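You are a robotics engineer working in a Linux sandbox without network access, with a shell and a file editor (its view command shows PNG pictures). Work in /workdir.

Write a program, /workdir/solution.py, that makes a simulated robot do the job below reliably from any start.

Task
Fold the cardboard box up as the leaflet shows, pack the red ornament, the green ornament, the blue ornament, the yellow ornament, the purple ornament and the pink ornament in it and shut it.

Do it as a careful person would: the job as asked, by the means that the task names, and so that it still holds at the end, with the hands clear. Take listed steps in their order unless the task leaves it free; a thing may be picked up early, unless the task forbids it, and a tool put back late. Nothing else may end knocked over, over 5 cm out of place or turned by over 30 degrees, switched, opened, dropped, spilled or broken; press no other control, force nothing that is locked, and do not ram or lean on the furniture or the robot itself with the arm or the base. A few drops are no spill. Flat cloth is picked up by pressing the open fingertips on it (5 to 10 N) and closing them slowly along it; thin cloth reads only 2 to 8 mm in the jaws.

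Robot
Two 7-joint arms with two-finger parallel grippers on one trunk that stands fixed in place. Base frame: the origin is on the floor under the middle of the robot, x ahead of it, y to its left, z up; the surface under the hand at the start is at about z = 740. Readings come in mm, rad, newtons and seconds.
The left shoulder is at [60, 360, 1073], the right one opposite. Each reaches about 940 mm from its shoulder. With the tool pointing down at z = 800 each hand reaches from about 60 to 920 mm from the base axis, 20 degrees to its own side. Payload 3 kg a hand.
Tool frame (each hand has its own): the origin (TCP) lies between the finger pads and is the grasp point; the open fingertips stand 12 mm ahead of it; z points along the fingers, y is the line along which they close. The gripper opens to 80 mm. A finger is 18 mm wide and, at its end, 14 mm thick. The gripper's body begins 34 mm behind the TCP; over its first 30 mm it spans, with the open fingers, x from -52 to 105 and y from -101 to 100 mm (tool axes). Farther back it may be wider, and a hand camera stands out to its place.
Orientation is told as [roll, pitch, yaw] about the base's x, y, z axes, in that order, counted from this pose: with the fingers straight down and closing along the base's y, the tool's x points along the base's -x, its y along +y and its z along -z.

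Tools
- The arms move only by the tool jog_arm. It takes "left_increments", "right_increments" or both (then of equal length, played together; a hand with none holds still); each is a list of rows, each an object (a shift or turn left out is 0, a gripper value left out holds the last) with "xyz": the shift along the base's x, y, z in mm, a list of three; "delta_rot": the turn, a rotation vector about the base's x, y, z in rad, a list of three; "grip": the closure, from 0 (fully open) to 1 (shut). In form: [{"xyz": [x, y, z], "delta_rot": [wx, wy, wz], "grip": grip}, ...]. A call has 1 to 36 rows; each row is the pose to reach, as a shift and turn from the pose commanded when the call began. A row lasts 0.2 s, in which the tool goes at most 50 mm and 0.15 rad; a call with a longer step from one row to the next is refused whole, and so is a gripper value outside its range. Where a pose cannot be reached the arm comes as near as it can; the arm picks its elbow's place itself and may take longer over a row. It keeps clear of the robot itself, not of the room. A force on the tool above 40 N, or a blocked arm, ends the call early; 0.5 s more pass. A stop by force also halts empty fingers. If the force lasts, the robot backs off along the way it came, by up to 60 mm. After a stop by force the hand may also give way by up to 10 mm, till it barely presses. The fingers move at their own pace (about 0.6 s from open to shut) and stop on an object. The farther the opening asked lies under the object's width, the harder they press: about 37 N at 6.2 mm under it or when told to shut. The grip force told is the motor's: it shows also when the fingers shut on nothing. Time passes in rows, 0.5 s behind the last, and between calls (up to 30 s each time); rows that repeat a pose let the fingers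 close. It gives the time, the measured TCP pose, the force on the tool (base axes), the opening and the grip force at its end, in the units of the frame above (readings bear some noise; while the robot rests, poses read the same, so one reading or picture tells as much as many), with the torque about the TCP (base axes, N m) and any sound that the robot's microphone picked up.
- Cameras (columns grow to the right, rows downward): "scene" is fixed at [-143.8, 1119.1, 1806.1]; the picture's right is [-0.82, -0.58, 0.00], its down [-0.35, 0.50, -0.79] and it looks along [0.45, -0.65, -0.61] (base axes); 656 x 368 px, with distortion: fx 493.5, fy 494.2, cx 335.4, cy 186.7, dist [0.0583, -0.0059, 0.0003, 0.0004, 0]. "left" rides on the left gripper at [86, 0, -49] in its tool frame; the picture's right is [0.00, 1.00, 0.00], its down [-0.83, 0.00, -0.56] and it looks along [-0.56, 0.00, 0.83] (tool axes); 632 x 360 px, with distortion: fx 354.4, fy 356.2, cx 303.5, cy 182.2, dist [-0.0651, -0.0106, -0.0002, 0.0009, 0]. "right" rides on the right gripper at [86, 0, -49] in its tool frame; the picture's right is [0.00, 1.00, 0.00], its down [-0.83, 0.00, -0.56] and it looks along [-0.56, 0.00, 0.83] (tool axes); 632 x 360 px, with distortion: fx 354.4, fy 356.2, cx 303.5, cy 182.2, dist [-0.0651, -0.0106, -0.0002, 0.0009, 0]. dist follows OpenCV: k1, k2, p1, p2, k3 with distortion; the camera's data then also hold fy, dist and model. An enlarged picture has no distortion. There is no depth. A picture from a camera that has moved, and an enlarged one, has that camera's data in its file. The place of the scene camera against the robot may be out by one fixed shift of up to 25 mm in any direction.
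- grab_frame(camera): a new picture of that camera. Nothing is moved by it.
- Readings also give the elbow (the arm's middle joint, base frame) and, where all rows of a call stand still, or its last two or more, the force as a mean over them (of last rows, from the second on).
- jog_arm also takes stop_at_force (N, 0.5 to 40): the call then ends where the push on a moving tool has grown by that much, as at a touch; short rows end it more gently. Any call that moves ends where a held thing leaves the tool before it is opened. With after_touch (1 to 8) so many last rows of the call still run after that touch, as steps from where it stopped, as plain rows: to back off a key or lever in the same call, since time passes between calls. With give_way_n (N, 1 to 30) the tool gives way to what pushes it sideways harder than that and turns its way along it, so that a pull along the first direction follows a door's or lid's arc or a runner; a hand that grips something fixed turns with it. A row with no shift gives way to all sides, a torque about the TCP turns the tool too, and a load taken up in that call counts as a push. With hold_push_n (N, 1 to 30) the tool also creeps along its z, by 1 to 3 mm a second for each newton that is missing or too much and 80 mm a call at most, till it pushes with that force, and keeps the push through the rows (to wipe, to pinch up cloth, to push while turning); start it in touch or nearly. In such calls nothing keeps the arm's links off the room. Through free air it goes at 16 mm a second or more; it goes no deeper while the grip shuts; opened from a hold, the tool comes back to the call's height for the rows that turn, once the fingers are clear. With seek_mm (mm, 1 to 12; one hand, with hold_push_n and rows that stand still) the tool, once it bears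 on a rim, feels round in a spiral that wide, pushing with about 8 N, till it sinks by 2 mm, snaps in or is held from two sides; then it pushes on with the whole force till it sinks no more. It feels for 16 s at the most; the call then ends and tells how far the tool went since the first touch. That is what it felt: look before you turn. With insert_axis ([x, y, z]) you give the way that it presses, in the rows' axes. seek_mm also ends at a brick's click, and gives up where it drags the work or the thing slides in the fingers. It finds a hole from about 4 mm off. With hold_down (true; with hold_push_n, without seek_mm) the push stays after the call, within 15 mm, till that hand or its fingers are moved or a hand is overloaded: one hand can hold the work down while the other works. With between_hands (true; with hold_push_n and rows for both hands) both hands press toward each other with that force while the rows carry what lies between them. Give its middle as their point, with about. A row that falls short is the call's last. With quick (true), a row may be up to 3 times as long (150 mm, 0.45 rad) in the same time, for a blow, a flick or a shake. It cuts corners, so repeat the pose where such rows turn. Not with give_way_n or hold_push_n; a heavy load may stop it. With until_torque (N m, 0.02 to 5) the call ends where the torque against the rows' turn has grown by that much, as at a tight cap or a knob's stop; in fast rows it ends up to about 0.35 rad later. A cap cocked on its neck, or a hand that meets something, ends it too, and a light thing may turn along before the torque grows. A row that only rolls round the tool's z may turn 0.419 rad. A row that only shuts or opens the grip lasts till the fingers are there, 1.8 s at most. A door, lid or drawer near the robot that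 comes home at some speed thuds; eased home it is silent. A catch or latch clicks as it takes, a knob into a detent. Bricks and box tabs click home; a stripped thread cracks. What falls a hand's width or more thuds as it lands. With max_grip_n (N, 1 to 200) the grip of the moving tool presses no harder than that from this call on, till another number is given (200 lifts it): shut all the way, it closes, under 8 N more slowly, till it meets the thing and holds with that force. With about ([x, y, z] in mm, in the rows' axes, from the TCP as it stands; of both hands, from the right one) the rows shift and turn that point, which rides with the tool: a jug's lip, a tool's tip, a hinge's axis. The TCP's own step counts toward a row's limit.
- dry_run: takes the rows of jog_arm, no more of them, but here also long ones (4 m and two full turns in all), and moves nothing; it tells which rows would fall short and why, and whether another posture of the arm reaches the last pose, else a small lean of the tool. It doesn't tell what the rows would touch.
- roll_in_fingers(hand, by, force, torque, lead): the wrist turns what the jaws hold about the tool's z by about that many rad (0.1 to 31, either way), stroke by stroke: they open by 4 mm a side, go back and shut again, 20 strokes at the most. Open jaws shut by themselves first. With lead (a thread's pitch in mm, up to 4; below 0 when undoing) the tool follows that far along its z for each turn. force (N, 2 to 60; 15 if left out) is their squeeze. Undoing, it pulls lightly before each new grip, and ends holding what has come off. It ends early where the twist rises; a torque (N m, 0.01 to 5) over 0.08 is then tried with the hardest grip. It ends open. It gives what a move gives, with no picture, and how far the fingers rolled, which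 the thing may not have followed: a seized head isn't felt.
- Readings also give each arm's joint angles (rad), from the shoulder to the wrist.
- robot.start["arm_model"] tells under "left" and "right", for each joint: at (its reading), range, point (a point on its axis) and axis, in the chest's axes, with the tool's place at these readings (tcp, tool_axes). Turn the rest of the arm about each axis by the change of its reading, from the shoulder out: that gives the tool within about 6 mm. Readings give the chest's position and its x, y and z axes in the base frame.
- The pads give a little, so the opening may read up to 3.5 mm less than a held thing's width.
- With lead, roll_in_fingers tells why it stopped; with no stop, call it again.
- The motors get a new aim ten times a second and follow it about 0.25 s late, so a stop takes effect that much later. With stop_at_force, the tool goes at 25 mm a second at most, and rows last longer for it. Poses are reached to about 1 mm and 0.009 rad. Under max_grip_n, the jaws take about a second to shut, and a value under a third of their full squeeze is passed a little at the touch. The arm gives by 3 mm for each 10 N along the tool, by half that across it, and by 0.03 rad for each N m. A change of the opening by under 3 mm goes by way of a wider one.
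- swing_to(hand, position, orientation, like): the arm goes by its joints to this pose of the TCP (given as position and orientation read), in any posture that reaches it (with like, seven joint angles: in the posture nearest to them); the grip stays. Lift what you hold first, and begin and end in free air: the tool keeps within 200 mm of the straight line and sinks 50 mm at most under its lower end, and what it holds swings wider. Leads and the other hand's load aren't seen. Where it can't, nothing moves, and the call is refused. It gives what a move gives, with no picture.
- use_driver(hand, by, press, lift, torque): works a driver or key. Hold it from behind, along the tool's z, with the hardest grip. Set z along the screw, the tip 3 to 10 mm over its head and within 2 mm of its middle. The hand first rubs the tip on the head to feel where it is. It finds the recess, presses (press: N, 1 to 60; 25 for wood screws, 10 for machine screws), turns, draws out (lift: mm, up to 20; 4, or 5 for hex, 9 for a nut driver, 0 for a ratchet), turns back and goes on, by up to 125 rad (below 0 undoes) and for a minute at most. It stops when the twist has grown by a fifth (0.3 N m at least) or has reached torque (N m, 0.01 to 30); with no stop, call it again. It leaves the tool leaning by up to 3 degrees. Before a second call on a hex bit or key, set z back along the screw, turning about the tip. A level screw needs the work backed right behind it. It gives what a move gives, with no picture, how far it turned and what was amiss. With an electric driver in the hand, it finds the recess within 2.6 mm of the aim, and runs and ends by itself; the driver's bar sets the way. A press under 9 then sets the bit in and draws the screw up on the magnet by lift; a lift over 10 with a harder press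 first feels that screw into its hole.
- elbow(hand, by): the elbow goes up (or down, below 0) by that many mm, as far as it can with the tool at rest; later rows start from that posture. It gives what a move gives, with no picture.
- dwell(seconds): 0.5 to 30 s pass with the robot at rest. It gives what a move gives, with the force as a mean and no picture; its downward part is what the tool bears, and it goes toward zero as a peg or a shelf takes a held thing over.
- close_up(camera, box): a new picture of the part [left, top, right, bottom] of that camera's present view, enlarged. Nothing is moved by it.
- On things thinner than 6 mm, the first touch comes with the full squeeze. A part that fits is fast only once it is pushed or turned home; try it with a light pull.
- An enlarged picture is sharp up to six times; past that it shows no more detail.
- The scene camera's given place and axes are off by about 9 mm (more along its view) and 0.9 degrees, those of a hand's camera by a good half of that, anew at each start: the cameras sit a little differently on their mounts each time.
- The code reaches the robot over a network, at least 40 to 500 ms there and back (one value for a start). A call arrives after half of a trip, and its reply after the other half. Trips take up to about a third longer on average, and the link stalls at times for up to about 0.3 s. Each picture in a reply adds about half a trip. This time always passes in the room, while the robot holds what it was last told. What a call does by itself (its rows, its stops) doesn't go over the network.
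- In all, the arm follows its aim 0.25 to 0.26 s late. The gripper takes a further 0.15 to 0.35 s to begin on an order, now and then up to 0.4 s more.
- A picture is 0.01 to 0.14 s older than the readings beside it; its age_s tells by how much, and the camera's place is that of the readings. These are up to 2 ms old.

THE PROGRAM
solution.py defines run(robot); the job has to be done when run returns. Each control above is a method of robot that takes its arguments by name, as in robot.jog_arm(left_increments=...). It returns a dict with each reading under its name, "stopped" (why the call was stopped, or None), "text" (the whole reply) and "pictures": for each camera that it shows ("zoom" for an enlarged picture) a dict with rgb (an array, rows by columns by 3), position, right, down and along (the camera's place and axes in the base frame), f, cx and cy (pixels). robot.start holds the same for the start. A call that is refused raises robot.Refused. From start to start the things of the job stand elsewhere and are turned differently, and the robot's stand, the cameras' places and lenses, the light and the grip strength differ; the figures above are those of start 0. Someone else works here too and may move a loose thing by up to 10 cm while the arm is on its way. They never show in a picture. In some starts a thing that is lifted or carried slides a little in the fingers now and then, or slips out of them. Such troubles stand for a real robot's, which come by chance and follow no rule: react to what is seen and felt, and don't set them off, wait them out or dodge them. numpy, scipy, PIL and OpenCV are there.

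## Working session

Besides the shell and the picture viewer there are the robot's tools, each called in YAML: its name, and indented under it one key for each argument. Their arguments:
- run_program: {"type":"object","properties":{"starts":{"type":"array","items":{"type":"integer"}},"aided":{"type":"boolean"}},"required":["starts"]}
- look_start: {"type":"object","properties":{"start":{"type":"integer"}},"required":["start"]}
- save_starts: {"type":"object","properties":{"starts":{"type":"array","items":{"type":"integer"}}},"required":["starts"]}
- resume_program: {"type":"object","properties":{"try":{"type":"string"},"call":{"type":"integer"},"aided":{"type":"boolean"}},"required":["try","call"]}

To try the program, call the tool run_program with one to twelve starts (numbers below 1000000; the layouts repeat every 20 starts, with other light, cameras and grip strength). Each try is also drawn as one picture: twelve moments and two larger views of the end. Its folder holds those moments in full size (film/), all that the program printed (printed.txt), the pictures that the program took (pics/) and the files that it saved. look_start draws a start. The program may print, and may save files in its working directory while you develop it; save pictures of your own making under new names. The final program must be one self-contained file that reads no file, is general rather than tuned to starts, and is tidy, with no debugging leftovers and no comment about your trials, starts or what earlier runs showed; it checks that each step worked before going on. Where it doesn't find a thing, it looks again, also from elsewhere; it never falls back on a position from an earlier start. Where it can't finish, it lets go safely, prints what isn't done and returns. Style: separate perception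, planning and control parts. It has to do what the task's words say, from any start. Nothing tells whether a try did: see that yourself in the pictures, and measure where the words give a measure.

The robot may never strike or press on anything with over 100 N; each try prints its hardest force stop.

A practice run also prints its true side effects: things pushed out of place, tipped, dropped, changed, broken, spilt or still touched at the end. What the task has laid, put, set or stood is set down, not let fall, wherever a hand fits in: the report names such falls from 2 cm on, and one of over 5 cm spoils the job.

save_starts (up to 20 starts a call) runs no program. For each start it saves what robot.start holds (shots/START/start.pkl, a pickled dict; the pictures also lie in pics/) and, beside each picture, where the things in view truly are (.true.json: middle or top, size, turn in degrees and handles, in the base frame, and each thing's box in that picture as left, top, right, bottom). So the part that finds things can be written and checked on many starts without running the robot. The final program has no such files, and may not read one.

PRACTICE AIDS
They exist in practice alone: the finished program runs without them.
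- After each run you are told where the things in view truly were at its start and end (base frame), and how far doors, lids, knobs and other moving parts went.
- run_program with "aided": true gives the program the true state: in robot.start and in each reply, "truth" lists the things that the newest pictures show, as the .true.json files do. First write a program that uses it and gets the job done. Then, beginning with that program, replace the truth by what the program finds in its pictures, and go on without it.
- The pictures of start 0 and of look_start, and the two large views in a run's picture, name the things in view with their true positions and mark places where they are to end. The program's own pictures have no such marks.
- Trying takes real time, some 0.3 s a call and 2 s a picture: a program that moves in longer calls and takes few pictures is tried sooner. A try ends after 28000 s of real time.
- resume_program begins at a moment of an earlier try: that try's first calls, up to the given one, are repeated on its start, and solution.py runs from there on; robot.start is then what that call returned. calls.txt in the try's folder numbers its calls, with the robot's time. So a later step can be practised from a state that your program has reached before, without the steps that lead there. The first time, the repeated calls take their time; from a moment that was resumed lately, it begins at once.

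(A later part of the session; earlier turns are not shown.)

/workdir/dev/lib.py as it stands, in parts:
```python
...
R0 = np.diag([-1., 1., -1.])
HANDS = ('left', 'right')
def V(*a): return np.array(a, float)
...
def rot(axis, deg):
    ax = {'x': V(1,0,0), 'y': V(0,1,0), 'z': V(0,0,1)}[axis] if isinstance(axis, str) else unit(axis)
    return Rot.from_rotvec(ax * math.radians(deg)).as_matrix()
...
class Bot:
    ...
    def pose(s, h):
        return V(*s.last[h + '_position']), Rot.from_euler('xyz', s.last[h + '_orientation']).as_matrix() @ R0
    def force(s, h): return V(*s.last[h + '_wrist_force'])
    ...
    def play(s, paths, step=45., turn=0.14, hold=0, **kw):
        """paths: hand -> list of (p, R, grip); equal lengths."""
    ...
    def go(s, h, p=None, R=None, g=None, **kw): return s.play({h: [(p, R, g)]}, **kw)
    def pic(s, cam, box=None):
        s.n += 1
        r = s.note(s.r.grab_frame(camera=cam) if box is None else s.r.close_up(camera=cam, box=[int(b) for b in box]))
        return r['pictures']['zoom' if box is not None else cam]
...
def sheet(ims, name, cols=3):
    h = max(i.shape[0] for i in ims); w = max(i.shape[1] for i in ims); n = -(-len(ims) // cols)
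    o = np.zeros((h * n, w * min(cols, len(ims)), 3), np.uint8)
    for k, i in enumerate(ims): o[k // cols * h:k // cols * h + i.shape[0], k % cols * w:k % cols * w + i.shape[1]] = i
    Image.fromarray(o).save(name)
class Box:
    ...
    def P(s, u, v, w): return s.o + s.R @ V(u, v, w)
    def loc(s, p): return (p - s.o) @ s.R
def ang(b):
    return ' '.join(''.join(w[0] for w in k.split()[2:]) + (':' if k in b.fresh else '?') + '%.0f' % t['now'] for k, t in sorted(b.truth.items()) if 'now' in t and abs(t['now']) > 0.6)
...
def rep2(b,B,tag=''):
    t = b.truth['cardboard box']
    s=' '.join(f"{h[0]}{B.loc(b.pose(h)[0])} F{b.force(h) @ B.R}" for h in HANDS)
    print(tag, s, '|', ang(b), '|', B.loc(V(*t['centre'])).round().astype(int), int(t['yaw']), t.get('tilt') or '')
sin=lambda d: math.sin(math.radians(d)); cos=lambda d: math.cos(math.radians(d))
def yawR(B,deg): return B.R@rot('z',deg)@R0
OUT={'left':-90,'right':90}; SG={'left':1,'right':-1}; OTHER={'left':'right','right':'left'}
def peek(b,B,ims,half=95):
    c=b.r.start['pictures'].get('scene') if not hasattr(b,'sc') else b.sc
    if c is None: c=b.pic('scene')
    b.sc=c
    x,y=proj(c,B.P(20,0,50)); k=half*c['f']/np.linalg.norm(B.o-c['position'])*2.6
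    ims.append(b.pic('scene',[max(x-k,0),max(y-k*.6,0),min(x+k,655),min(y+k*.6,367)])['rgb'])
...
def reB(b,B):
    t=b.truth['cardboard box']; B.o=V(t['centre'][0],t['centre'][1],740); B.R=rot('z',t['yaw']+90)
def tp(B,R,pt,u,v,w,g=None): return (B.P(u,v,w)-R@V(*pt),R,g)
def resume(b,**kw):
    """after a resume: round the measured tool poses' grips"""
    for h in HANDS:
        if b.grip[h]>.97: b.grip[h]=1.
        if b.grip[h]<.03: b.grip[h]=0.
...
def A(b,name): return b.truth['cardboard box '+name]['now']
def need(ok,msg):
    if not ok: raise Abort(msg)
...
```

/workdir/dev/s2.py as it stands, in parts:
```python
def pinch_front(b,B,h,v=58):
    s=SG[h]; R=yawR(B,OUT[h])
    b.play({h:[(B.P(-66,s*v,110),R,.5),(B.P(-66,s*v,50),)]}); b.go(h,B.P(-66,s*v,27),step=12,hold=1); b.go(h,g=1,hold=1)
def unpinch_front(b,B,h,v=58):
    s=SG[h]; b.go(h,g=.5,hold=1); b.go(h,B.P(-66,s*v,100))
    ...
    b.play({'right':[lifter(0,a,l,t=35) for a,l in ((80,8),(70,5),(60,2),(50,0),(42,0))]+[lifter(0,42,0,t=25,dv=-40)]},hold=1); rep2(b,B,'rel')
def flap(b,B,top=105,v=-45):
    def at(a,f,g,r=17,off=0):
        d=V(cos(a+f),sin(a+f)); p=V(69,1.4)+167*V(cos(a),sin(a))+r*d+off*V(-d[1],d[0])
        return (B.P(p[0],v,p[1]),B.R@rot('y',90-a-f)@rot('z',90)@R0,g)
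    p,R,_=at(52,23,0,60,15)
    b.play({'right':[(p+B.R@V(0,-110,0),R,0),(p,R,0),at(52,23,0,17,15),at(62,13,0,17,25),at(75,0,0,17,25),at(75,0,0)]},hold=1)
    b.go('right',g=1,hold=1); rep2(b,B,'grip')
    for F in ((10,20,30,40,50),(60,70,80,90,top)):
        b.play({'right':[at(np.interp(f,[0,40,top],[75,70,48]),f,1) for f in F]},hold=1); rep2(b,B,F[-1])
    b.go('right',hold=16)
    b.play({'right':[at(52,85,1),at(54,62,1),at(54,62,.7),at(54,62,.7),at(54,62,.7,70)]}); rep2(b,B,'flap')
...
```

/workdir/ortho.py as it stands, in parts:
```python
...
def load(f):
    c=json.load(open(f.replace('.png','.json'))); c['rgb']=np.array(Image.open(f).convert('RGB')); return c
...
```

resume_program:
  try: "045_start0"
  call: 105
  aided: true

```text
start 0: the program ran to its end; ended at 188 s after 15 calls; force stops 0; side effects: none; picture: runs/046_start0/film.png
truly, at the start (base frame, mm): cardboard box middle [513.0, 139.0, 741.0], turned -89.0 degrees; red ornament middle [434.0, -52.0, 754.0], turned -90.0 degrees; cardboard box inside top [515.0, 139.0, 743.0], turned -89.0 degrees; green ornament middle [434.0, -128.0, 754.0], turned -73.0 degrees; blue ornament middle [510.0, -52.0, 754.0], turned -56.0 degrees; yellow ornament middle [510.0, -128.0, 754.0], turned -39.0 degrees; purple ornament middle [586.0, -52.0, 754.0], turned -22.0 degrees; pink ornament middle [586.0, -128.0, 754.0], turned -5.0 degrees; cardboard box left side middle [512.0, 245.0, 741.0], turned to 0.0 degrees (shut 90.0, open 0.0); cardboard box left front ear middle [422.0, 244.0, 741.0], turned to 0.0 degrees (shut 90.0, open 0.0); cardboard box left back ear middle [600.0, 246.0, 741.0], turned to 0.0 degrees (shut 90.0, open 0.0); blue t-shirt middle [477.0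, -310.0, 766.0]; cardboard box front wall middle [424.0, 138.0, 741.0], turned to -0.0 degrees (shut 90.0, open 0.0); cardboard box back wall middle [602.0, 140.0, 741.0], turned to -0.0 degrees (shut 90.0, open 0.0); cardboard box wall top middle [402.0, 138.0, 741.0], turned to -0.0 degrees (shut 90.0, open 0.0); folded red t-shirt middle [713.0, -272.0, 770.0], turned -89.0 degrees
truly, at the end (base frame, mm): cardboard box middle [513.0, 142.0, 742.0], turned -87.0 degrees; red ornament middle [434.0, -52.0, 754.0], turned -90.0 degrees; cardboard box inside top [514.0, 142.0, 743.0], turned -87.0 degrees; blue ornament middle [510.0, -52.0, 754.0], turned -56.0 degrees; yellow ornament middle [510.0, -128.0, 754.0], turned -39.0 degrees; purple ornament middle [586.0, -52.0, 754.0], turned -22.0 degrees; pink ornament middle [586.0, -128.0, 754.0], turned -5.0 degrees; cardboard box left lid wing middle [682.0, 247.0, 746.0], turned to 19.5 degrees (shut 90.0, open 0.0); cardboard box right lid wing middle [692.0, 58.0, 750.0], turned to 35.9 degrees (shut 90.0, open 0.0); cardboard box lid middle [685.0, 152.0, 742.0], turned to 0.0 degrees (shut 90.0, open 0.0); cardboard box left back ear middle [572.0, 210.0, 761.0], turned to 95.5 degrees (shut 90.0, open 0.0); cardboard box right back ear middle [578.0, 81.0, 761.0], turned to 99.1 degrees (shut 90.0, open 0.0); cardboard box lid flap middle [764.0, 156.0, 742.0], turned to 0.2 degrees (shut 90.0, open 0.0); cardboard box back wall middle [601.0, 147.0, 742.0], turned to -0.1 degrees (shut 90.0, open 0.0); cardboard box right side middle [517.0, 56.0, 761.0], turned to 90.6 degrees (shut 90.0, open 0.0); cardboard box left side middle [508.0, 228.0, 761.0], turned to 90.2 degrees (shut 90.0, open 0.0)
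truly, parts that move: cardboard box left side turns from 90 (shut) to 0 (open) degrees: 0 at the start, 0 to 90.3 on the way, 90.2 at the end; cardboard box left front ear turns from 90 (shut) to 0 (open) degrees: 0 at the start, 0 to 89.5 on the way, 89.5 at the end; cardboard box left back ear turns from 90 (shut) to 0 (open) degrees: 0 at the start, 0 to 95.6 on the way, 95.5 at the end; cardboard box front wall turns from 90 (shut) to 0 (open) degrees: -0 at the start, -0 to 89.6 on the way, 89.3 at the end; cardboard box back wall turns from 90 (shut) to 0 (open) degrees: -0 at the start, -0.7 to 0.2 on the way, -0.1 at the end; cardboard box wall top turns from 90 (shut) to 0 (open) degrees: -0 at the start, -0 to 82.3 on the way, 82 at the end; cardboard box inner wall turns from 90 (shut) to 0 (open) degrees: 98.3 at the start, 96.9 to 98.4 on the way, 96.9 at the end; cardboard box right back ear turns from 90 (shut) to 0 (open) degrees: -31.2 at the start, -31.2 to 170.2 on the way, 99.1 at the end
sq l[177.5 120.5  13.6] F[-1.1 16.   2.3] r[ 179.1 -119.2   13.2] F[ -3.9 -18.3   7.8] | fw?89 iw?97 lbe:96 lfe?90 ls:90 rbe:99 rs?91 wt?82 | [1 1 1] -90 
15 l[177.8 120.3  18.7] F[ 0.6 17.1  0.2] r[ 179.8 -120.2   16.2] F[ -0.2 -16.9   0.1] | fw?89 iw?97 lbe:96 lfe?90 llw:3 ls:90 rbe:99 rlw:4 rs?91 wt?82 | [1 0 3] -90 1
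30 l[178.9 120.6  25. ] F[-0.1 18.8  0.2] r[ 180.3 -120.2   22. ] F[  0.6 -19.7  -0.4] | bw:-1 fw?89 iw?97 lbe:96 lfe?90 llw:3 ls:90 l:-2 rbe:99 rlw:4 rs?91 wt?82 | [2 0 6] -90 3
70 l[177.3  99.3  37.2] F[0.4 0.5 0.4] r[178.2 -98.   36.6] F[-0.1 -0.2  0.5] | fw?89 iw?97 lbe:96 lfe?90 llw:20 ls?90 rbe:99 rlw:36 rs:91 wt?82 | [-4  6  2] -87 
fw?89 iw?97 lbe:96 lfe?90 llw:20 ls:90 rbe:99 rlw:36 rs:91 wt?82
ABORT wings
```

```bash
cd /workdir
python3 - <<'E'
s=open('dev/s2.py').read()
s=s[:s.index('def flap')]
s+='''def lidpt(bw,l,s,n=0):
    a=bw+l; return V(69,1.4)+39*V(cos(bw),sin(bw))+s*V(cos(a),sin(a))+n*V(-sin(a),cos(a))
def wing(b,B,h,top=100,tau=35):
    sg=SG[h]
    def at(bw,l,th,g,r=22,n0=0,pitch=None):
        a=bw+l if pitch is None else pitch; d=V(cos(a),0,sin(a)); n=V(-sin(a),0,cos(a)); e=V(0,sg,0)*cos(th)+n*sin(th)
        p=lidpt(bw,l,98,n0); z=-d*cos(tau)-e*sin(tau); x=e*cos(tau)-d*sin(tau)
        return (B.P(*(V(p[0],sg*82,p[1])+r*e)),B.R@np.stack([x,np.cross(z,x),z],1),g)
    b.play({h:[at(45,4,0,0,75,15,65),at(45,4,0,0,22,15,65),at(65,5,0,0,22,30)]},hold=1); rep2(b,B,'astride')
    b.play({h:[at(65,5,0,.4,22,20),at(65,5,0,.75,22,6),at(65,5,0,1)]},hold=3); rep2(b,B,'grip'); print(b.last[h+'_opening'])
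    b.play({h:[at(65,5,t,1) for t in np.linspace(7,top,14)]},hold=3); rep2(b,B,'top')
    b.play({h:[at(bw,5,t,1) for bw,t in zip(np.linspace(62,46,6),np.linspace(top-8,top*.52,6))]+[at(46,5,top*.52,.75)]*3+[at(46,5,top*.52,.75,70)]}); rep2(b,B,'free')
def flap(b,B,h,top=105,v=45):
    def at(bw,f,g,r=19,off=0,dv=0):
        a=bw+5; d=V(cos(a+f),sin(a+f)); p=lidpt(bw,5,128)+r*d+off*V(-d[1],d[0])
        return (B.P(p[0],SG[h]*(v+dv),p[1]),B.R@rot('y',90-a-f)@rot('z',OUT[h])@R0,g)
    b.play({h:[at(45,15,0,75,15,30),at(45,15,0,19,15),at(55,7,0,19,25),at(62,0,0,19,30)]},hold=1); rep2(b,B,'astride')
    b.play({h:[at(62,0,.4,19,20),at(62,0,.75,19,6),at(62,0,1)]},hold=3); rep2(b,B,'grip'); print(b.last[h+'_opening'])
    b.play({h:[at(np.interp(f,[0,40,top],[62,60,40]),f,1) for f in np.linspace(7,top,15)]},hold=3); rep2(b,B,'top')
    b.play({h:[at(44,f,1) for f in np.linspace(top-8,top*.52,6)]+[at(44,top*.52,.75)]*3+[at(44,top*.52,.75,70)]}); rep2(b,B,'free')
'''
open('dev/s2.py','w').write(s)
E
cat > dev/e16.py <<'E'
def main(robot):
    b=Bot(robot); b.pic('scene'); b.pic('right'); B=Box(b); resume(b); b.grip['left']=1
    wing(b,B,'right'); b.go('right',B.P(40,-130,200),yawR(B,90),.5); b.pic('right'); print(ang(b)); need(A(b,'right lid wing')>35,'rw')
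    unpinch_front(b,B,'left'); b.play({'left':[(B.P(0,130,170),None,0)],'right':[(B.P(-66,-70,130),None,.5)]}); b.pic('left'); reB(b,B); pinch_front(b,B,'right')
    wing(b,B,'left'); b.pic('scene'); b.pic('left'); print(ang(b))
    flap(b,B,'left')
    b.go('left',B.P(40,200,220),yawR(B,-90)); ims=[]; peek(b,B,ims); sheet(ims,'s.png'); print(ang(b))
E
./mk dev/st.py dev/s2.py dev/e16.py
```

```text
(no output)
```

resume_program:
  try: "045_start0"
  call: 113
  aided: true

```text
start 0: the program ran to its end; ended at 238 s after 28 calls; force stops 0; side effects: ornament box front is still touched; ornament box inner is still touched; picture: runs/047_start0/film.png
truly, at the start (base frame, mm): cardboard box middle [513.0, 139.0, 741.0], turned -89.0 degrees; red ornament middle [434.0, -52.0, 754.0], turned -90.0 degrees; cardboard box inside top [515.0, 139.0, 743.0], turned -89.0 degrees; green ornament middle [434.0, -128.0, 754.0], turned -73.0 degrees; blue ornament middle [510.0, -52.0, 754.0], turned -56.0 degrees; yellow ornament middle [510.0, -128.0, 754.0], turned -39.0 degrees; purple ornament middle [586.0, -52.0, 754.0], turned -22.0 degrees; pink ornament middle [586.0, -128.0, 754.0], turned -5.0 degrees; cardboard box left side middle [512.0, 245.0, 741.0], turned to 0.0 degrees (shut 90.0, open 0.0); cardboard box left front ear middle [422.0, 244.0, 741.0], turned to 0.0 degrees (shut 90.0, open 0.0); cardboard box left back ear middle [600.0, 246.0, 741.0], turned to 0.0 degrees (shut 90.0, open 0.0); blue t-shirt middle [477.0, -310.0, 766.0]; cardboard box front wall middle [424.0, 138.0, 741.0], turned to -0.0 degrees (shut 90.0, open 0.0); cardboard box back wall middle [602.0, 140.0, 741.0], turned to -0.0 degrees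 (shut 90.0, open 0.0); cardboard box wall top middle [402.0, 138.0, 741.0], turned to -0.0 degrees (shut 90.0, open 0.0); folded red t-shirt middle [713.0, -272.0, 770.0], turned -89.0 degrees
truly, at the end (base frame, mm): cardboard box middle [516.0, 134.0, 742.0], turned -90.0 degrees; cardboard box inside top [517.0, 134.0, 743.0], turned -90.0 degrees; green ornament middle [434.0, -128.0, 754.0], turned -73.0 degrees; yellow ornament middle [510.0, -128.0, 754.0], turned -39.0 degrees; purple ornament middle [586.0, -52.0, 754.0], turned -22.0 degrees; pink ornament middle [586.0, -128.0, 754.0], turned -5.0 degrees; cardboard box right front ear middle [450.0, 72.0, 761.0], turned to 89.5 degrees (shut 90.0, open 0.0); cardboard box inner wall middle [453.0, 134.0, 763.0], turned to 98.6 degrees (shut 90.0, open 0.0); cardboard box front wall middle [446.0, 134.0, 762.0], turned to 89.5 degrees (shut 90.0, open 0.0); cardboard box wall top middle [450.0, 134.0, 781.0], turned to 82.0 degrees (shut 90.0, open 0.0); cardboard box right side middle [515.0, 48.0, 761.0], turned to 90.5 degrees (shut 90.0, open 0.0); cardboard box right back ear middle [578.0, 69.0, 761.0], turned to 99.0 degrees (shut 90.0, open 0.0); cardboard box left side middle [516.0, 220.0, 761.0], turned to 90.2 degrees (shut 90.0, open 0.0); cardboard box back wall middle [599.0, 134.0, 755.0], turned to 44.0 degrees (shut 90.0, open 0.0); cardboard box left back ear middle [579.0, 198.0, 761.0], turned to 95.6 degrees (shut 90.0, open 0.0); drying board middle [510.0, -90.0, 743.0], turned -90.0 degrees
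truly, parts that move: cardboard box left side turns from 90 (shut) to 0 (open) degrees: 0 at the start, 0 to 90.3 on the way, 90.2 at the end; cardboard box left front ear turns from 90 (shut) to 0 (open) degrees: 0 at the start, 0 to 89.8 on the way, 89.5 at the end; cardboard box left back ear turns from 90 (shut) to 0 (open) degrees: 0 at the start, 0 to 98 on the way, 95.6 at the end; cardboard box front wall turns from 90 (shut) to 0 (open) degrees: -0 at the start, -0 to 90.4 on the way, 89.5 at the end; cardboard box back wall turns from 90 (shut) to 0 (open) degrees: -0 at the start, -1.2 to 44.1 on the way, 44 at the end; cardboard box wall top turns from 90 (shut) to 0 (open) degrees: -0 at the start, -0 to 82.4 on the way, 82 at the end; cardboard box inner wall turns from 90 (shut) to 0 (open) degrees: 98.3 at the start, 96.9 to 98.6 on the way, 98.6 at the end; cardboard box right lid wing turns from 90 (shut) to 0 (open) degrees: 0.4 at the start, 0.1 to 99.2 on the way, 50.7 at the end
astride l[-65.9  58.3  27.7] F[ 0.1  0.1 -0.4] r[  89.8 -104.4  137.2] F[ 0.2  0.2 -0.4] | bw?44 fw:90 iw:98 lbe:96 lfe:90 ls:90 l:2 rbe:99 rlw:2 rs?91 wt:82 | [0 0 3] -90 1
grip l[-65.9  58.5  27.7] F[ 0.6  0.1 -0.7] r[ 118.1 -104.1  127.9] F[ 0.4 -0.7  0. ] | bw?44 fw:90 iw:98 lbe:96 lfe:90 ls:90 l:4 rbe:99 rs?91 wt:82 | [0 0 2] -90 
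2.5
top l[-65.9  58.6  27.6] F[-0.5 -0.3 -0.9] r[ 97.5 -78.9 135.8] F[ 0.4 -1.5 -0.4] | bw?44 fw:90 iw:98 lbe:96 lfe:90 ls:90 l:5 rbe:99 rlw:99 rs?91 wt:82 | [0 0 2] -91 
free l[-65.9  58.5  27.6] F[-0.2  0.4  0.4] r[ 115.  -123.6  139.1] F[0.4 0.3 0.4] | bw?44 fw:90 iw:98 lbe:96 lfe:90 ls:90 rbe:99 rlw:51 rs?91 wt:82 | [0 0 2] -90 
bw?43 fw:90 iw:98 lbe:96 lfe:90 ls:90 rbe?99 rlw:51 rs:90 wt:82
astride l[ 90.8 103.2 138.1] F[-0.3  0.3  0.8] r[-68.  -57.1  26.3] F[ 0.1 -0.3  0.3] | bw?43 fw:90 iw:98 lbe:96 lfe?90 ls?90 l:2 rbe?99 rlw?51 rs:90 wt:82 | [-2  0  2] -90 
grip l[119.5 104.  128.1] F[-0.6 -1.1  0.3] r[-67.4 -57.1  26.6] F[ 0.2  0.9 -0.7] | bw?43 fw:90 iw:98 lbe:96 lfe?90 ls?90 l:5 rbe?99 rlw?51 rs:90 wt:82 | [-1  0  2] -90 
2.6
top l[ 98.6  78.3 136.1] F[0.6 0.9 0.4] r[-67.5 -57.4  26.5] F[-0.1 -0.3 -0.9] | bw?43 fw:90 iw:98 lbe:96 lfe?90 llw:100 ls?90 l:5 rbe?99 rlw?51 rs:90 wt:82 | [-2  0  2] -90 
free l[116.1 123.4 140.7] F[-0.2  0.6  0.1] r[-67.4 -57.4  26.5] F[ 1.4 -0.3 -0.5] | bw?43 fw:90 iw:98 lbe:96 lfe?90 llw:51 ls?90 rbe:99 rlw?51 rs:90 wt:82 | [-1  0  2] -90 
bw?43 fw:90 iw:98 lbe:96 lfe?90 llw:51 ls?90 rbe:99 rlw?51 rs:90 wt:82
astride l[118.1  45.4 182.2] F[1.2 0.2 0.2] r[-67.7 -57.1  26.5] F[-0.6  0.1 -0.1] | bw?43 fw:90 iw:98 lbe?96 lfe?90 llw:51 ls?90 l:2 rbe:99 rlw?51 rs:90 wt:82 | [-2  0  2] -90 
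grip l[145.5  46.  170. ] F[-0.4  0.   0.2] r[-67.5 -57.3  26.6] F[-0.7  0.1  0.2] | bw?43 fw:90 iw:98 lbe?96 lfe?90 llw:51 ls?90 l:3 lf:1 rbe:99 rlw?51 rs:90 wt:82 | [-1  0  2] -90 
2.5
top l[172.6  44.6 126.8] F[-0.2  1.2  0.6] r[-67.3 -57.4  26.6] F[ 0.6 -0.9 -0.1] | bw?43 fw:90 iw:98 lbe?96 lfe?90 llw:51 ls?90 l:2 lf:105 rbe:99 rlw?51 rs:90 wt:82 | [-1  0  2] -90 
free l[165.2  48.2 192.7] F[-0.2  0.3 -1. ] r[-67.4 -57.3  26.5] F[ 0.9 -0.7  0.3] | bw?43 fw:90 iw:99 lbe?96 lfe?90 llw:51 ls?90 lf:54 rbe:99 rlw?51 rs:90 wt:82 | [-1  0  2] -90 
bw:44 fw:90 iw:99 lbe:96 lfe?90 llw?51 ls:90 lf?54 rbe:99 rlw?51 rs:90 wt:82
```

View /workdir/runs/047_start0/s.png

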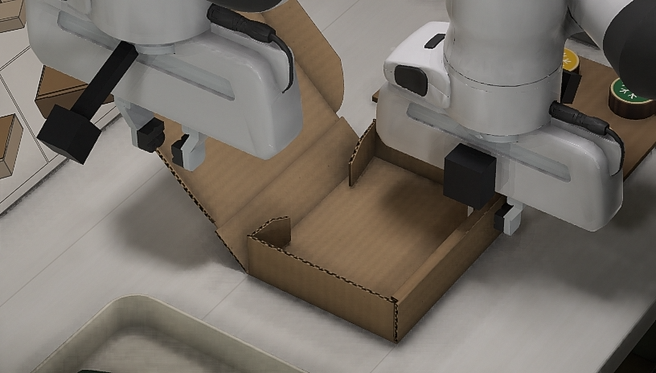

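```bash
cd /workdir; tail -3 runs/047_start0/calls.txt; python3 - <<'E'
import json
for t in json.load(open('shots/0/pics/000_right.true.json')):
    if 'ornament' in t['name'] or 'board' in t['name'][:12] and 'card' not in t['name']: print(t)
E
```

```text
139 238.1 s jog_arm
140 238.2 s grab_frame
141 238.3 s close_upTraceback (most recent call last):
  File "<stdin>", line 3, in <module>
TypeError: string indices must be integers, not 'str'
```

```bash
cd /workdir
cat >> dev/s2.py <<'E'
SLOTS=[(26,0,0),(-25,0,0),(25,49,45),(25,-49,-45),(-25,49,45),(-25,-49,-45)]
def pack(b,B):
    orn=sorted([t for k,t in b.truth.items() if k.endswith('ornament')],key=lambda t:(-t['centre'][1],t['centre'][0]))
    h='right'
    for t,(u,v,yaw) in zip(orn,SLOTS):
        c=V(*t['centre']); R=rot('z',yaw)@R0; top=V(c[0],c[1],850); p=V(c[0],c[1],746+3+12)
        b.play({h:[(top,R,.25),(p+V(0,0,25),),(p+V(0,0,6),),(p,)]},hold=1); b.go(h,g=1,hold=1,max_grip_n=15); o=b.last['right_opening']
        Rb=B.R@R; b.play({h:[(top,),(B.P(u,v,95),Rb),(B.P(u,v,50),),(B.P(u,v,38),)]},hold=3); F0=b.force(h)
        r=b.go(h,B.P(u,v,15),step=5,stop_at_force=3); z=B.loc(b.pose(h)[0])[2]
        b.go(h,b.cmd[h][0],g=1-47/80,hold=1); b.play({h:[(B.P(u,v,45),),(B.P(u,v,100),)]})
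        print(t['name'],o,F0,z)
E
cat > dev/e17.py <<'E'
def main(robot):
    b=Bot(robot); b.pic('scene'); B=Box(b); resume(b); b.grip['right']=1
    unpinch_front(b,B,'right')
    b.play({'left':[(B.P(0,250,260),None,1)],'right':[(V(560,-90,1000),R0,0)]}); b.pic('right'); b.pic('scene'); reB(b,B)
    print([k for k in b.truth if k.endswith('ornament')])
    pack(b,B); b.go('right',B.P(20,0,230),B.R@R0); sheet([b.pic('right')['rgb']],'s.png')
    for k,t in b.truth.items():
        if k.endswith('ornament'): print(B.loc(V(*t['centre'])),end='')
    rep2(b,B)
E
./mk dev/st.py dev/s2.py dev/e17.py
```

```text
(no output)
```

resume_program:
  try: "047_start0"
  call: 139
  aided: true

```text
start 0: the program ran to its end; ended at 326 s after 44 calls; force stops 0; side effects: none; picture: runs/048_start0/film.png
truly, at the start (base frame, mm): cardboard box middle [513.0, 139.0, 741.0], turned -89.0 degrees; red ornament middle [434.0, -52.0, 754.0], turned -90.0 degrees; cardboard box inside top [515.0, 139.0, 743.0], turned -89.0 degrees; green ornament middle [434.0, -128.0, 754.0], turned -73.0 degrees; blue ornament middle [510.0, -52.0, 754.0], turned -56.0 degrees; yellow ornament middle [510.0, -128.0, 754.0], turned -39.0 degrees; purple ornament middle [586.0, -52.0, 754.0], turned -22.0 degrees; pink ornament middle [586.0, -128.0, 754.0], turned -5.0 degrees; cardboard box left side middle [512.0, 245.0, 741.0], turned to 0.0 degrees (shut 90.0, open 0.0); cardboard box left front ear middle [422.0, 244.0, 741.0], turned to 0.0 degrees (shut 90.0, open 0.0); cardboard box left back ear middle [600.0, 246.0, 741.0], turned to 0.0 degrees (shut 90.0, open 0.0); blue t-shirt middle [477.0, -310.0, 766.0]; cardboard box front wall middle [424.0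, 138.0, 741.0], turned to -0.0 degrees (shut 90.0, open 0.0); cardboard box back wall middle [602.0, 140.0, 741.0], turned to -0.0 degrees (shut 90.0, open 0.0); cardboard box wall top middle [402.0, 138.0, 741.0], turned to -0.0 degrees (shut 90.0, open 0.0); folded red t-shirt middle [713.0, -272.0, 770.0], turned -89.0 degrees
truly, at the end (base frame, mm): cardboard box middle [507.0, 127.0, 741.0], turned -91.0 degrees; red ornament middle [537.0, 128.0, 751.0], turned -92.0 degrees; cardboard box inside top [509.0, 127.0, 743.0], turned -91.0 degrees; green ornament middle [540.0, 82.0, 751.0], turned -73.0 degrees; blue ornament middle [483.0, 126.0, 751.0], turned -57.0 degrees; yellow ornament middle [488.0, 176.0, 751.0], turned -38.0 degrees; purple ornament middle [537.0, 170.0, 751.0], turned -21.0 degrees; pink ornament middle [489.0, 83.0, 751.0], turned -6.0 degrees; cardboard box lid flap middle [702.0, 123.0, 866.0], turned to 53.6 degrees (shut 90.0, open 0.0); cardboard box lid middle [654.0, 124.0, 809.0], turned to -0.2 degrees (shut 90.0, open 0.0); cardboard box left lid wing middle [651.0, 215.0, 819.0], turned to 50.8 degrees (shut 90.0, open 0.0); cardboard box right lid wing middle [647.0, 33.0, 819.0], turned to 50.5 degrees (shut 90.0, open 0.0); cardboard box wall top middle [441.0, 128.0, 781.0], turned to 82.5 degrees (shut 90.0, open 0.0); cardboard box left back ear middle [572.0, 190.0, 761.0], turned to 95.5 degrees (shut 90.0, open 0.0); cardboard box back wall middle [591.0, 125.0, 754.0], turned to 40.8 degrees (shut 90.0, open 0.0); cardboard box right back ear middle [568.0, 61.0, 761.0], turned to 98.9 degrees (shut 90.0, open 0.0)
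truly, parts that move: cardboard box left side turns from 90 (shut) to 0 (open) degrees: 0 at the start, 0 to 90.2 on the way, 88.7 at the end; cardboard box left front ear turns from 90 (shut) to 0 (open) degrees: 0 at the start, 0 to 89.5 on the way, 89.5 at the end; cardboard box left back ear turns from 90 (shut) to 0 (open) degrees: 0 at the start, 0 to 95.7 on the way, 95.5 at the end; cardboard box front wall turns from 90 (shut) to 0 (open) degrees: -0 at the start, -0 to 89.7 on the way, 89.3 at the end; cardboard box back wall turns from 90 (shut) to 0 (open) degrees: -0 at the start, -0 to 66.2 on the way, 40.8 at the end; cardboard box wall top turns from 90 (shut) to 0 (open) degrees: -0 at the start, -0 to 83 on the way, 82.5 at the end; cardboard box inner wall turns from 90 (shut) to 0 (open) degrees: 98.4 at the start, 96.4 to 98.4 on the way, 96.4 at the end; cardboard box right lid wing turns from 90 (shut) to 0 (open) degrees: 1.5 at the start, 0.1 to 99.2 on the way, 50.5 at the end
['green ornament', 'yellow ornament', 'pink ornament', 'blue ornament', 'purple ornament', 'red ornament']
  # 10 stopped in row 5 (right hand): touch
red ornament 41.0 [ 0.4 -0.1  0.4] 16.899999999999977
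  # 16 stopped in row 5 (right hand): touch
blue ornament 41.0 [ 0.   0.4 -0.4] 18.700000000000045
  # 22 stopped in row 5 (right hand): touch
purple ornament 40.9 [-0.6  1.2 -0.1] 22.700000000000045
  # 28 stopped in row 5 (right hand): touch
green ornament 40.8 [ 0.  -0.7 -1.1] 19.700000000000045
  # 34 stopped in row 3 (right hand): touch
yellow ornament 40.7 [-1.8 -0.9 15.7] 31.100000000000023
  # 40 stopped in row 5 (right hand): touch
pink ornament 41.0 [ 0.  -0.3 -0.8] 23.299999999999955
[ 24. -52.  11.][-28.  42.  11.][-27. -51.  11.][-33.  -8.  11.][21. 36. 11.][21. -6. 11.] l[ -1.  253.6 260.5] F[-0.7  0.   0.3] r[ 21.5  -0.5 229.8] F[-0.6  0.   0.2] | bw:41 fw?89 iw?96 lbe:96 lfe?90 llw:51 ls?89 lf:54 rbe:99 rlw:50 rs?90 wt:82 | [-9 -7  1] -91
```

View /workdir/runs/048_start0/s.png

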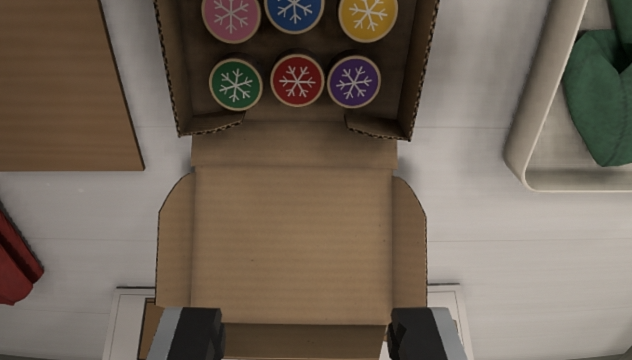

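```bash
cd /workdir; tail -3 runs/048_start0/calls.txt
```

```text
181 324.0 s jog_arm
182 325.8 s jog_arm
183 325.9 s grab_frame
```

```bash
cd /workdir
cat >> dev/s2.py <<'E'
def cw(B,h,bw,l,phi,v,n=10,s=110,lean=6):
    """finger's inner x-face on the wing; pivot at lid coords (s,n); v = face's place at the lid's edge"""
    a=bw+l; sg=SG[h]; d=V(cos(a),0,sin(a)); nn=V(-sin(a),0,cos(a))
    R=rot('y',-phi)@rot('z',OUT[h])@R0; R=rot(d,-sg*lean)@R
    if (R[:,0]@nn)<0: R=rot(d,2*sg*lean)@R
    p=lidpt(bw,l,s,n)
    return tp(B,B.R@R,(-9,0,0),p[0],sg*(v-n*math.tan(math.radians(lean))),p[1],1)
def both2(b,B,pts,tag,**kw):
    b.play({h:[cw(B,h,*p) for p in pts] for h in HANDS},**kw)
    if tag: rep2(b,B,tag)
def carry(b,B,bw0=41):
    both2(b,B,[(bw0,0,-30,120,60,150),(bw0,0,-30,112,14,115)],'beside',hold=1)
    both2(b,B,[(bw0,0,-30,104,14,115),(bw0+2,0,-30,92,14,115),(bw0+4,0,-30,86,12,115),(bw0+4,0,-30,80.5,10,115)],'squeeze',step=6,hold=2)
    both2(b,B,[(bw,l,phi,80.5,10,115) for bw,l,phi in zip(np.linspace(50,88,8),np.linspace(1,9,8),np.linspace(-24,18,8))],'97',hold=1)
    both2(b,B,[(90,l,phi,80.5,10,114) for l,phi in ((14,25),(21,28),(28,28),(35,28))],'125',hold=1)
    both2(b,B,[(90,l,28,80.5,10,112) for l in (42,49,56)],'146',hold=1)
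    both2(b,B,[(90,l,28,80.5,10,112) for l in (62,68,72)],'162',hold=3)
    both2(b,B,[(90,72,28,88,10,112),(90,72,28,100,10,112)],'free',hold=3,step=6)
E
cat > dev/e18.py <<'E'
def main(robot):
    b=Bot(robot); b.pic('scene'); b.pic('right'); B=Box(b); resume(b); ims=[]
    b.go('right',B.P(60,-150,230),yawR(B,90),1)
    carry(b,B); peek(b,B,ims)
    b.play({h:[(B.P(-40,SG[h]*190,200),yawR(B,OUT[h]),1)] for h in HANDS}); peek(b,B,ims); sheet(ims,'s.png'); rep2(b,B)
E
./mk dev/st.py dev/s2.py dev/e18.py
```

```text
(no output)
```

resume_program:
  try: "048_start0"
  call: 182
  aided: true

```text
start 0: the program ran to its end; ended at 349 s after 14 calls; force stops 0; side effects: none; picture: runs/049_start0/film.png
truly, at the start (base frame, mm): cardboard box middle [513.0, 139.0, 741.0], turned -89.0 degrees; red ornament middle [434.0, -52.0, 754.0], turned -90.0 degrees; cardboard box inside top [515.0, 139.0, 743.0], turned -89.0 degrees; green ornament middle [434.0, -128.0, 754.0], turned -73.0 degrees; blue ornament middle [510.0, -52.0, 754.0], turned -56.0 degrees; yellow ornament middle [510.0, -128.0, 754.0], turned -39.0 degrees; purple ornament middle [586.0, -52.0, 754.0], turned -22.0 degrees; pink ornament middle [586.0, -128.0, 754.0], turned -5.0 degrees; cardboard box left side middle [512.0, 245.0, 741.0], turned to 0.0 degrees (shut 90.0, open 0.0); cardboard box left front ear middle [422.0, 244.0, 741.0], turned to 0.0 degrees (shut 90.0, open 0.0); cardboard box left back ear middle [600.0, 246.0, 741.0], turned to 0.0 degrees (shut 90.0, open 0.0); blue t-shirt middle [477.0, -310.0, 766.0]; cardboard box front wall middle [424.0, 138.0, 741.0], turned to -0.0 degrees (shut 90.0, open 0.0); cardboard box back wall middle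 [602.0, 140.0, 741.0], turned to -0.0 degrees (shut 90.0, open 0.0); cardboard box wall top middle [402.0, 138.0, 741.0], turned to -0.0 degrees (shut 90.0, open 0.0); folded red t-shirt middle [713.0, -272.0, 770.0], turned -89.0 degrees
truly, at the end (base frame, mm): cardboard box middle [505.0, 125.0, 741.0], turned -89.0 degrees; red ornament middle [536.0, 130.0, 751.0], turned -89.0 degrees; cardboard box inside top [507.0, 125.0, 743.0], turned -89.0 degrees; green ornament middle [537.0, 77.0, 751.0], turned -72.0 degrees; blue ornament middle [481.0, 128.0, 751.0], turned -54.0 degrees; yellow ornament middle [510.0, -128.0, 754.0], turned -39.0 degrees; purple ornament middle [532.0, 173.0, 751.0], turned -20.0 degrees; pink ornament middle [492.0, 86.0, 751.0], turned -2.0 degrees; green t-shirt middle [501.0, 434.0, 766.0]; drying board middle [510.0, -90.0, 743.0], turned -90.0 degrees; cream tray middle [510.0, 435.0, 760.0], turned -90.0 degrees; cardboard box left side middle [504.0, 212.0, 761.0], turned to 89.9 degrees (shut 90.0, open 0.0); cardboard box right side middle [507.0, 39.0, 761.0], turned to 90.1 degrees (shut 90.0, open 0.0); cardboard box left front ear middle [438.0, 187.0, 761.0], turned to 89.5 degrees (shut 90.0, open 0.0); cardboard box left lid wing middle [645.0, 218.0, 820.0], turned to 50.8 degrees (shut 90.0, open 0.0); cardboard box right lid wing middle [648.0, 36.0, 820.0], turned to 50.6 degrees (shut 90.0, open 0.0)
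truly, parts that move: cardboard box left side turns from 90 (shut) to 0 (open) degrees: 0 at the start, 0 to 90.2 on the way, 89.9 at the end; cardboard box left front ear turns from 90 (shut) to 0 (open) degrees: 0 at the start, 0 to 89.5 on the way, 89.5 at the end; cardboard box left back ear turns from 90 (shut) to 0 (open) degrees: 0 at the start, 0 to 95.6 on the way, 95.5 at the end; cardboard box front wall turns from 90 (shut) to 0 (open) degrees: -0 at the start, -0 to 89.5 on the way, 89.3 at the end; cardboard box back wall turns from 90 (shut) to 0 (open) degrees: -0 at the start, -0 to 43.3 on the way, 41.4 at the end; cardboard box wall top turns from 90 (shut) to 0 (open) degrees: -0 at the start, -0 to 82.9 on the way, 82.5 at the end; cardboard box right front ear turns from 90 (shut) to 0 (open) degrees: 89.5 at the start, 89.5 to 89.5 on the way, 89.5 at the end; cardboard box inner wall turns from 90 (shut) to 0 (open) degrees: 97.8 at the start, 96.4 to 97.8 on the way, 96.4 at the end
  # 4 right hand out of reach, approached as far as the arm can: row 6 (row 6: the arm is stretched; short by 11.0 mm and 0.035 rad)
beside l[172.1 122.2 171.9] F[-0.7  0.7  1.2] r[ 161.  -126.4  176.7] F[ 0.1 -0.6 -0.3] | bw:41 lbe:96 llw:51 ls?90 lf:54 rbe:99 rlw:51 rs:90 wt?82 | [0 0 1] -89 
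  # 5 right hand out of reach, approached as far as the arm can: row 2 (row 2: the arm is stretched; short by 5.0 mm and 0.0 rad)
squeeze l[171.4 115.  171.9] F[-0.3  0.1  0.1] r[ 159.5 -123.2  175.3] F[-0.6 -0.4 -0.9] | bw:41 lbe:96 llw:51 ls?90 lf:54 rbe:99 rlw:51 rs:90 wt?82 | [0 0 1] -89 
97 l[ 46.6 116.  207. ] F[ 0.5 -1.3 -0.1] r[  34.6 -120.9  210.9] F[-0.1 -0.6  0. ] | bw?41 lbe:96 llw:51 ls:90 lf:54 rbe:99 rlw:51 rs:90 wt?82 | [0 0 1] -89 
125 l[ -3.8 115.1 180.5] F[ 0.1 -0.2  0.2] r[ -16.5 -122.   184.2] F[ 0.3 -0.2  0.6] | bw?41 iw:96 lbe:96 llw:51 ls:90 lf?54 rbe:99 rlw:51 rs:90 wt:82 | [0 0 1] -89 
146 l[-27.3 114.9 146.1] F[0.7 0.1 0.7] r[ -40.6 -121.8  151. ] F[-0.1  0.3  0.1] | bw?41 fw:89 iw:96 lbe:96 llw?51 ls:90 lf?54 rbe:99 rlw?51 rs:90 wt:82 | [0 0 1] -89 
162 l[-39.  114.  117.3] F[-0.2 -0.7  0.2] r[ -51.6 -122.5  121.9] F[-0.5  0.2  0.2] | bw?41 fw:89 iw:96 lbe:96 llw?51 ls:90 lf?54 rbe:99 rlw?51 rs:90 wt:82 | [0 0 1] -89 
free l[-38.6 134.6 117.5] F[ 0.1  0.1 -0.5] r[ -52.1 -141.3  122.2] F[ 0.2  0.8 -0.5] | bw?41 fw:89 iw:96 lbe:96 llw?51 ls:90 lf?54 rbe:99 rlw?51 rs:90 wt:82 | [0 0 1] -89 
 l[-39.3 215.4 253.3] F[ 0.2 -0.3 -0.7] r[ -51.  -224.   258.1] F[0.3 0.1 0.2] | bw?41 fw?89 iw?96 lbe?96 lfe:90 llw:51 ls:90 lf?54 rbe?99 rlw:51 rs:90 wt?82 | [0 0 1] -89
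```

```bash
cd /workdir; python3 - <<'E'
import json,glob,pickle
for s in range(10):
    T={}
    for f in glob.glob(f'shots/{s}/pics/*.true.json'):
        j=json.load(open(f))
        j=j if isinstance(j,list) else j.get('things') or list(j.values())[-1]
        for t in j: T[t['name']]=t
    if s==0: print(T.keys()); print(T['cardboard box'], T.get('red ornament'))
    print(s,' | '.join(f"{k[:9]} {[round(x) for x in t.get('centre',t.get('top'))[:2]]} {t.get('yaw')} {[round(x) for x in t.get('size',[])]}" for k,t in T.items() if k in('cardboard box','drying board','cream tray','grey tray','leaflet') or 'leaf' in k or 'tray' in k))
E
```

```text
dict_keys(['cardboard box', 'red ornament', 'cardboard box inside', 'green ornament', 'blue ornament', 'yellow ornament', 'purple ornament', 'pink ornament', 'cardboard box left side', 'cardboard box left front ear', 'cardboard box left back ear', 'blue t-shirt', 'cardboard box front wall', 'cardboard box back wall', 'cardboard box wall top', 'folded red t-shirt'])
{'name': 'cardboard box', 'centre': [513.0, 139.0, 741.0], 'size': [173.0, 138.0, 3.0], 'yaw': -89.0, 'tilt': 0, 'foot_top_z': [740.0, 743.0], 'box': [70, -16, 308, 154]} {'name': 'red ornament', 'centre': [434.0, -52.0, 754.0], 'size': [42.0, 42.0, 16.0], 'yaw': -90.0, 'tilt': 0, 'foot_top_z': [746.0, 762.0], 'box': [-26, -5, -20, 14]}
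0 cardboard [513, 139] -89.0 [173, 138, 3]
1 cardboard [458, 119] -102.0 [173, 138, 3] | drying bo [454, -121] -87.0 [150, 230, 6] | grey tray [418, -360] 90.0 [245, 228, 40]
2 cardboard [386, 134] -72.0 [173, 138, 3]
3 cardboard [524, 150] -96.0 [173, 138, 3] | grey tray [468, -310] 90.0 [245, 228, 40] | drying bo [499, -86] -90.0 [150, 230, 6]
4 cardboard [391, 154] -82.0 [173, 138, 3] | grey tray [368, -310] 90.0 [245, 228, 40]
5 cardboard [609, 150] -77.0 [173, 138, 3] | grey tray [568, -310] 90.0 [245, 228, 40]
6 cardboard [388, 148] -103.0 [173, 138, 3]
7 cardboard [459, 135] -80.0 [173, 138, 3]
8 cardboard [412, 119] -95.0 [173, 138, 3] | cream tra [460, 385] -90.0 [245, 228, 40]
9 cardboard [432, 150] -78.0 [173, 138, 3] | grey tray [418, -310] 90.0 [245, 228, 40]
```

```bash
cd /workdir; python3 - <<'E'
from PIL import Image
ims=[Image.open(f'shots/{s}/pics/000_scene.png').resize((492,276)) for s in range(10)]
o=Image.new('RGB',(492*3,276*4))
for k,i in enumerate(ims): o.paste(i,(k%3*492,k//3*276))
o.save('m.png')
E
```

```text
(no output)
```

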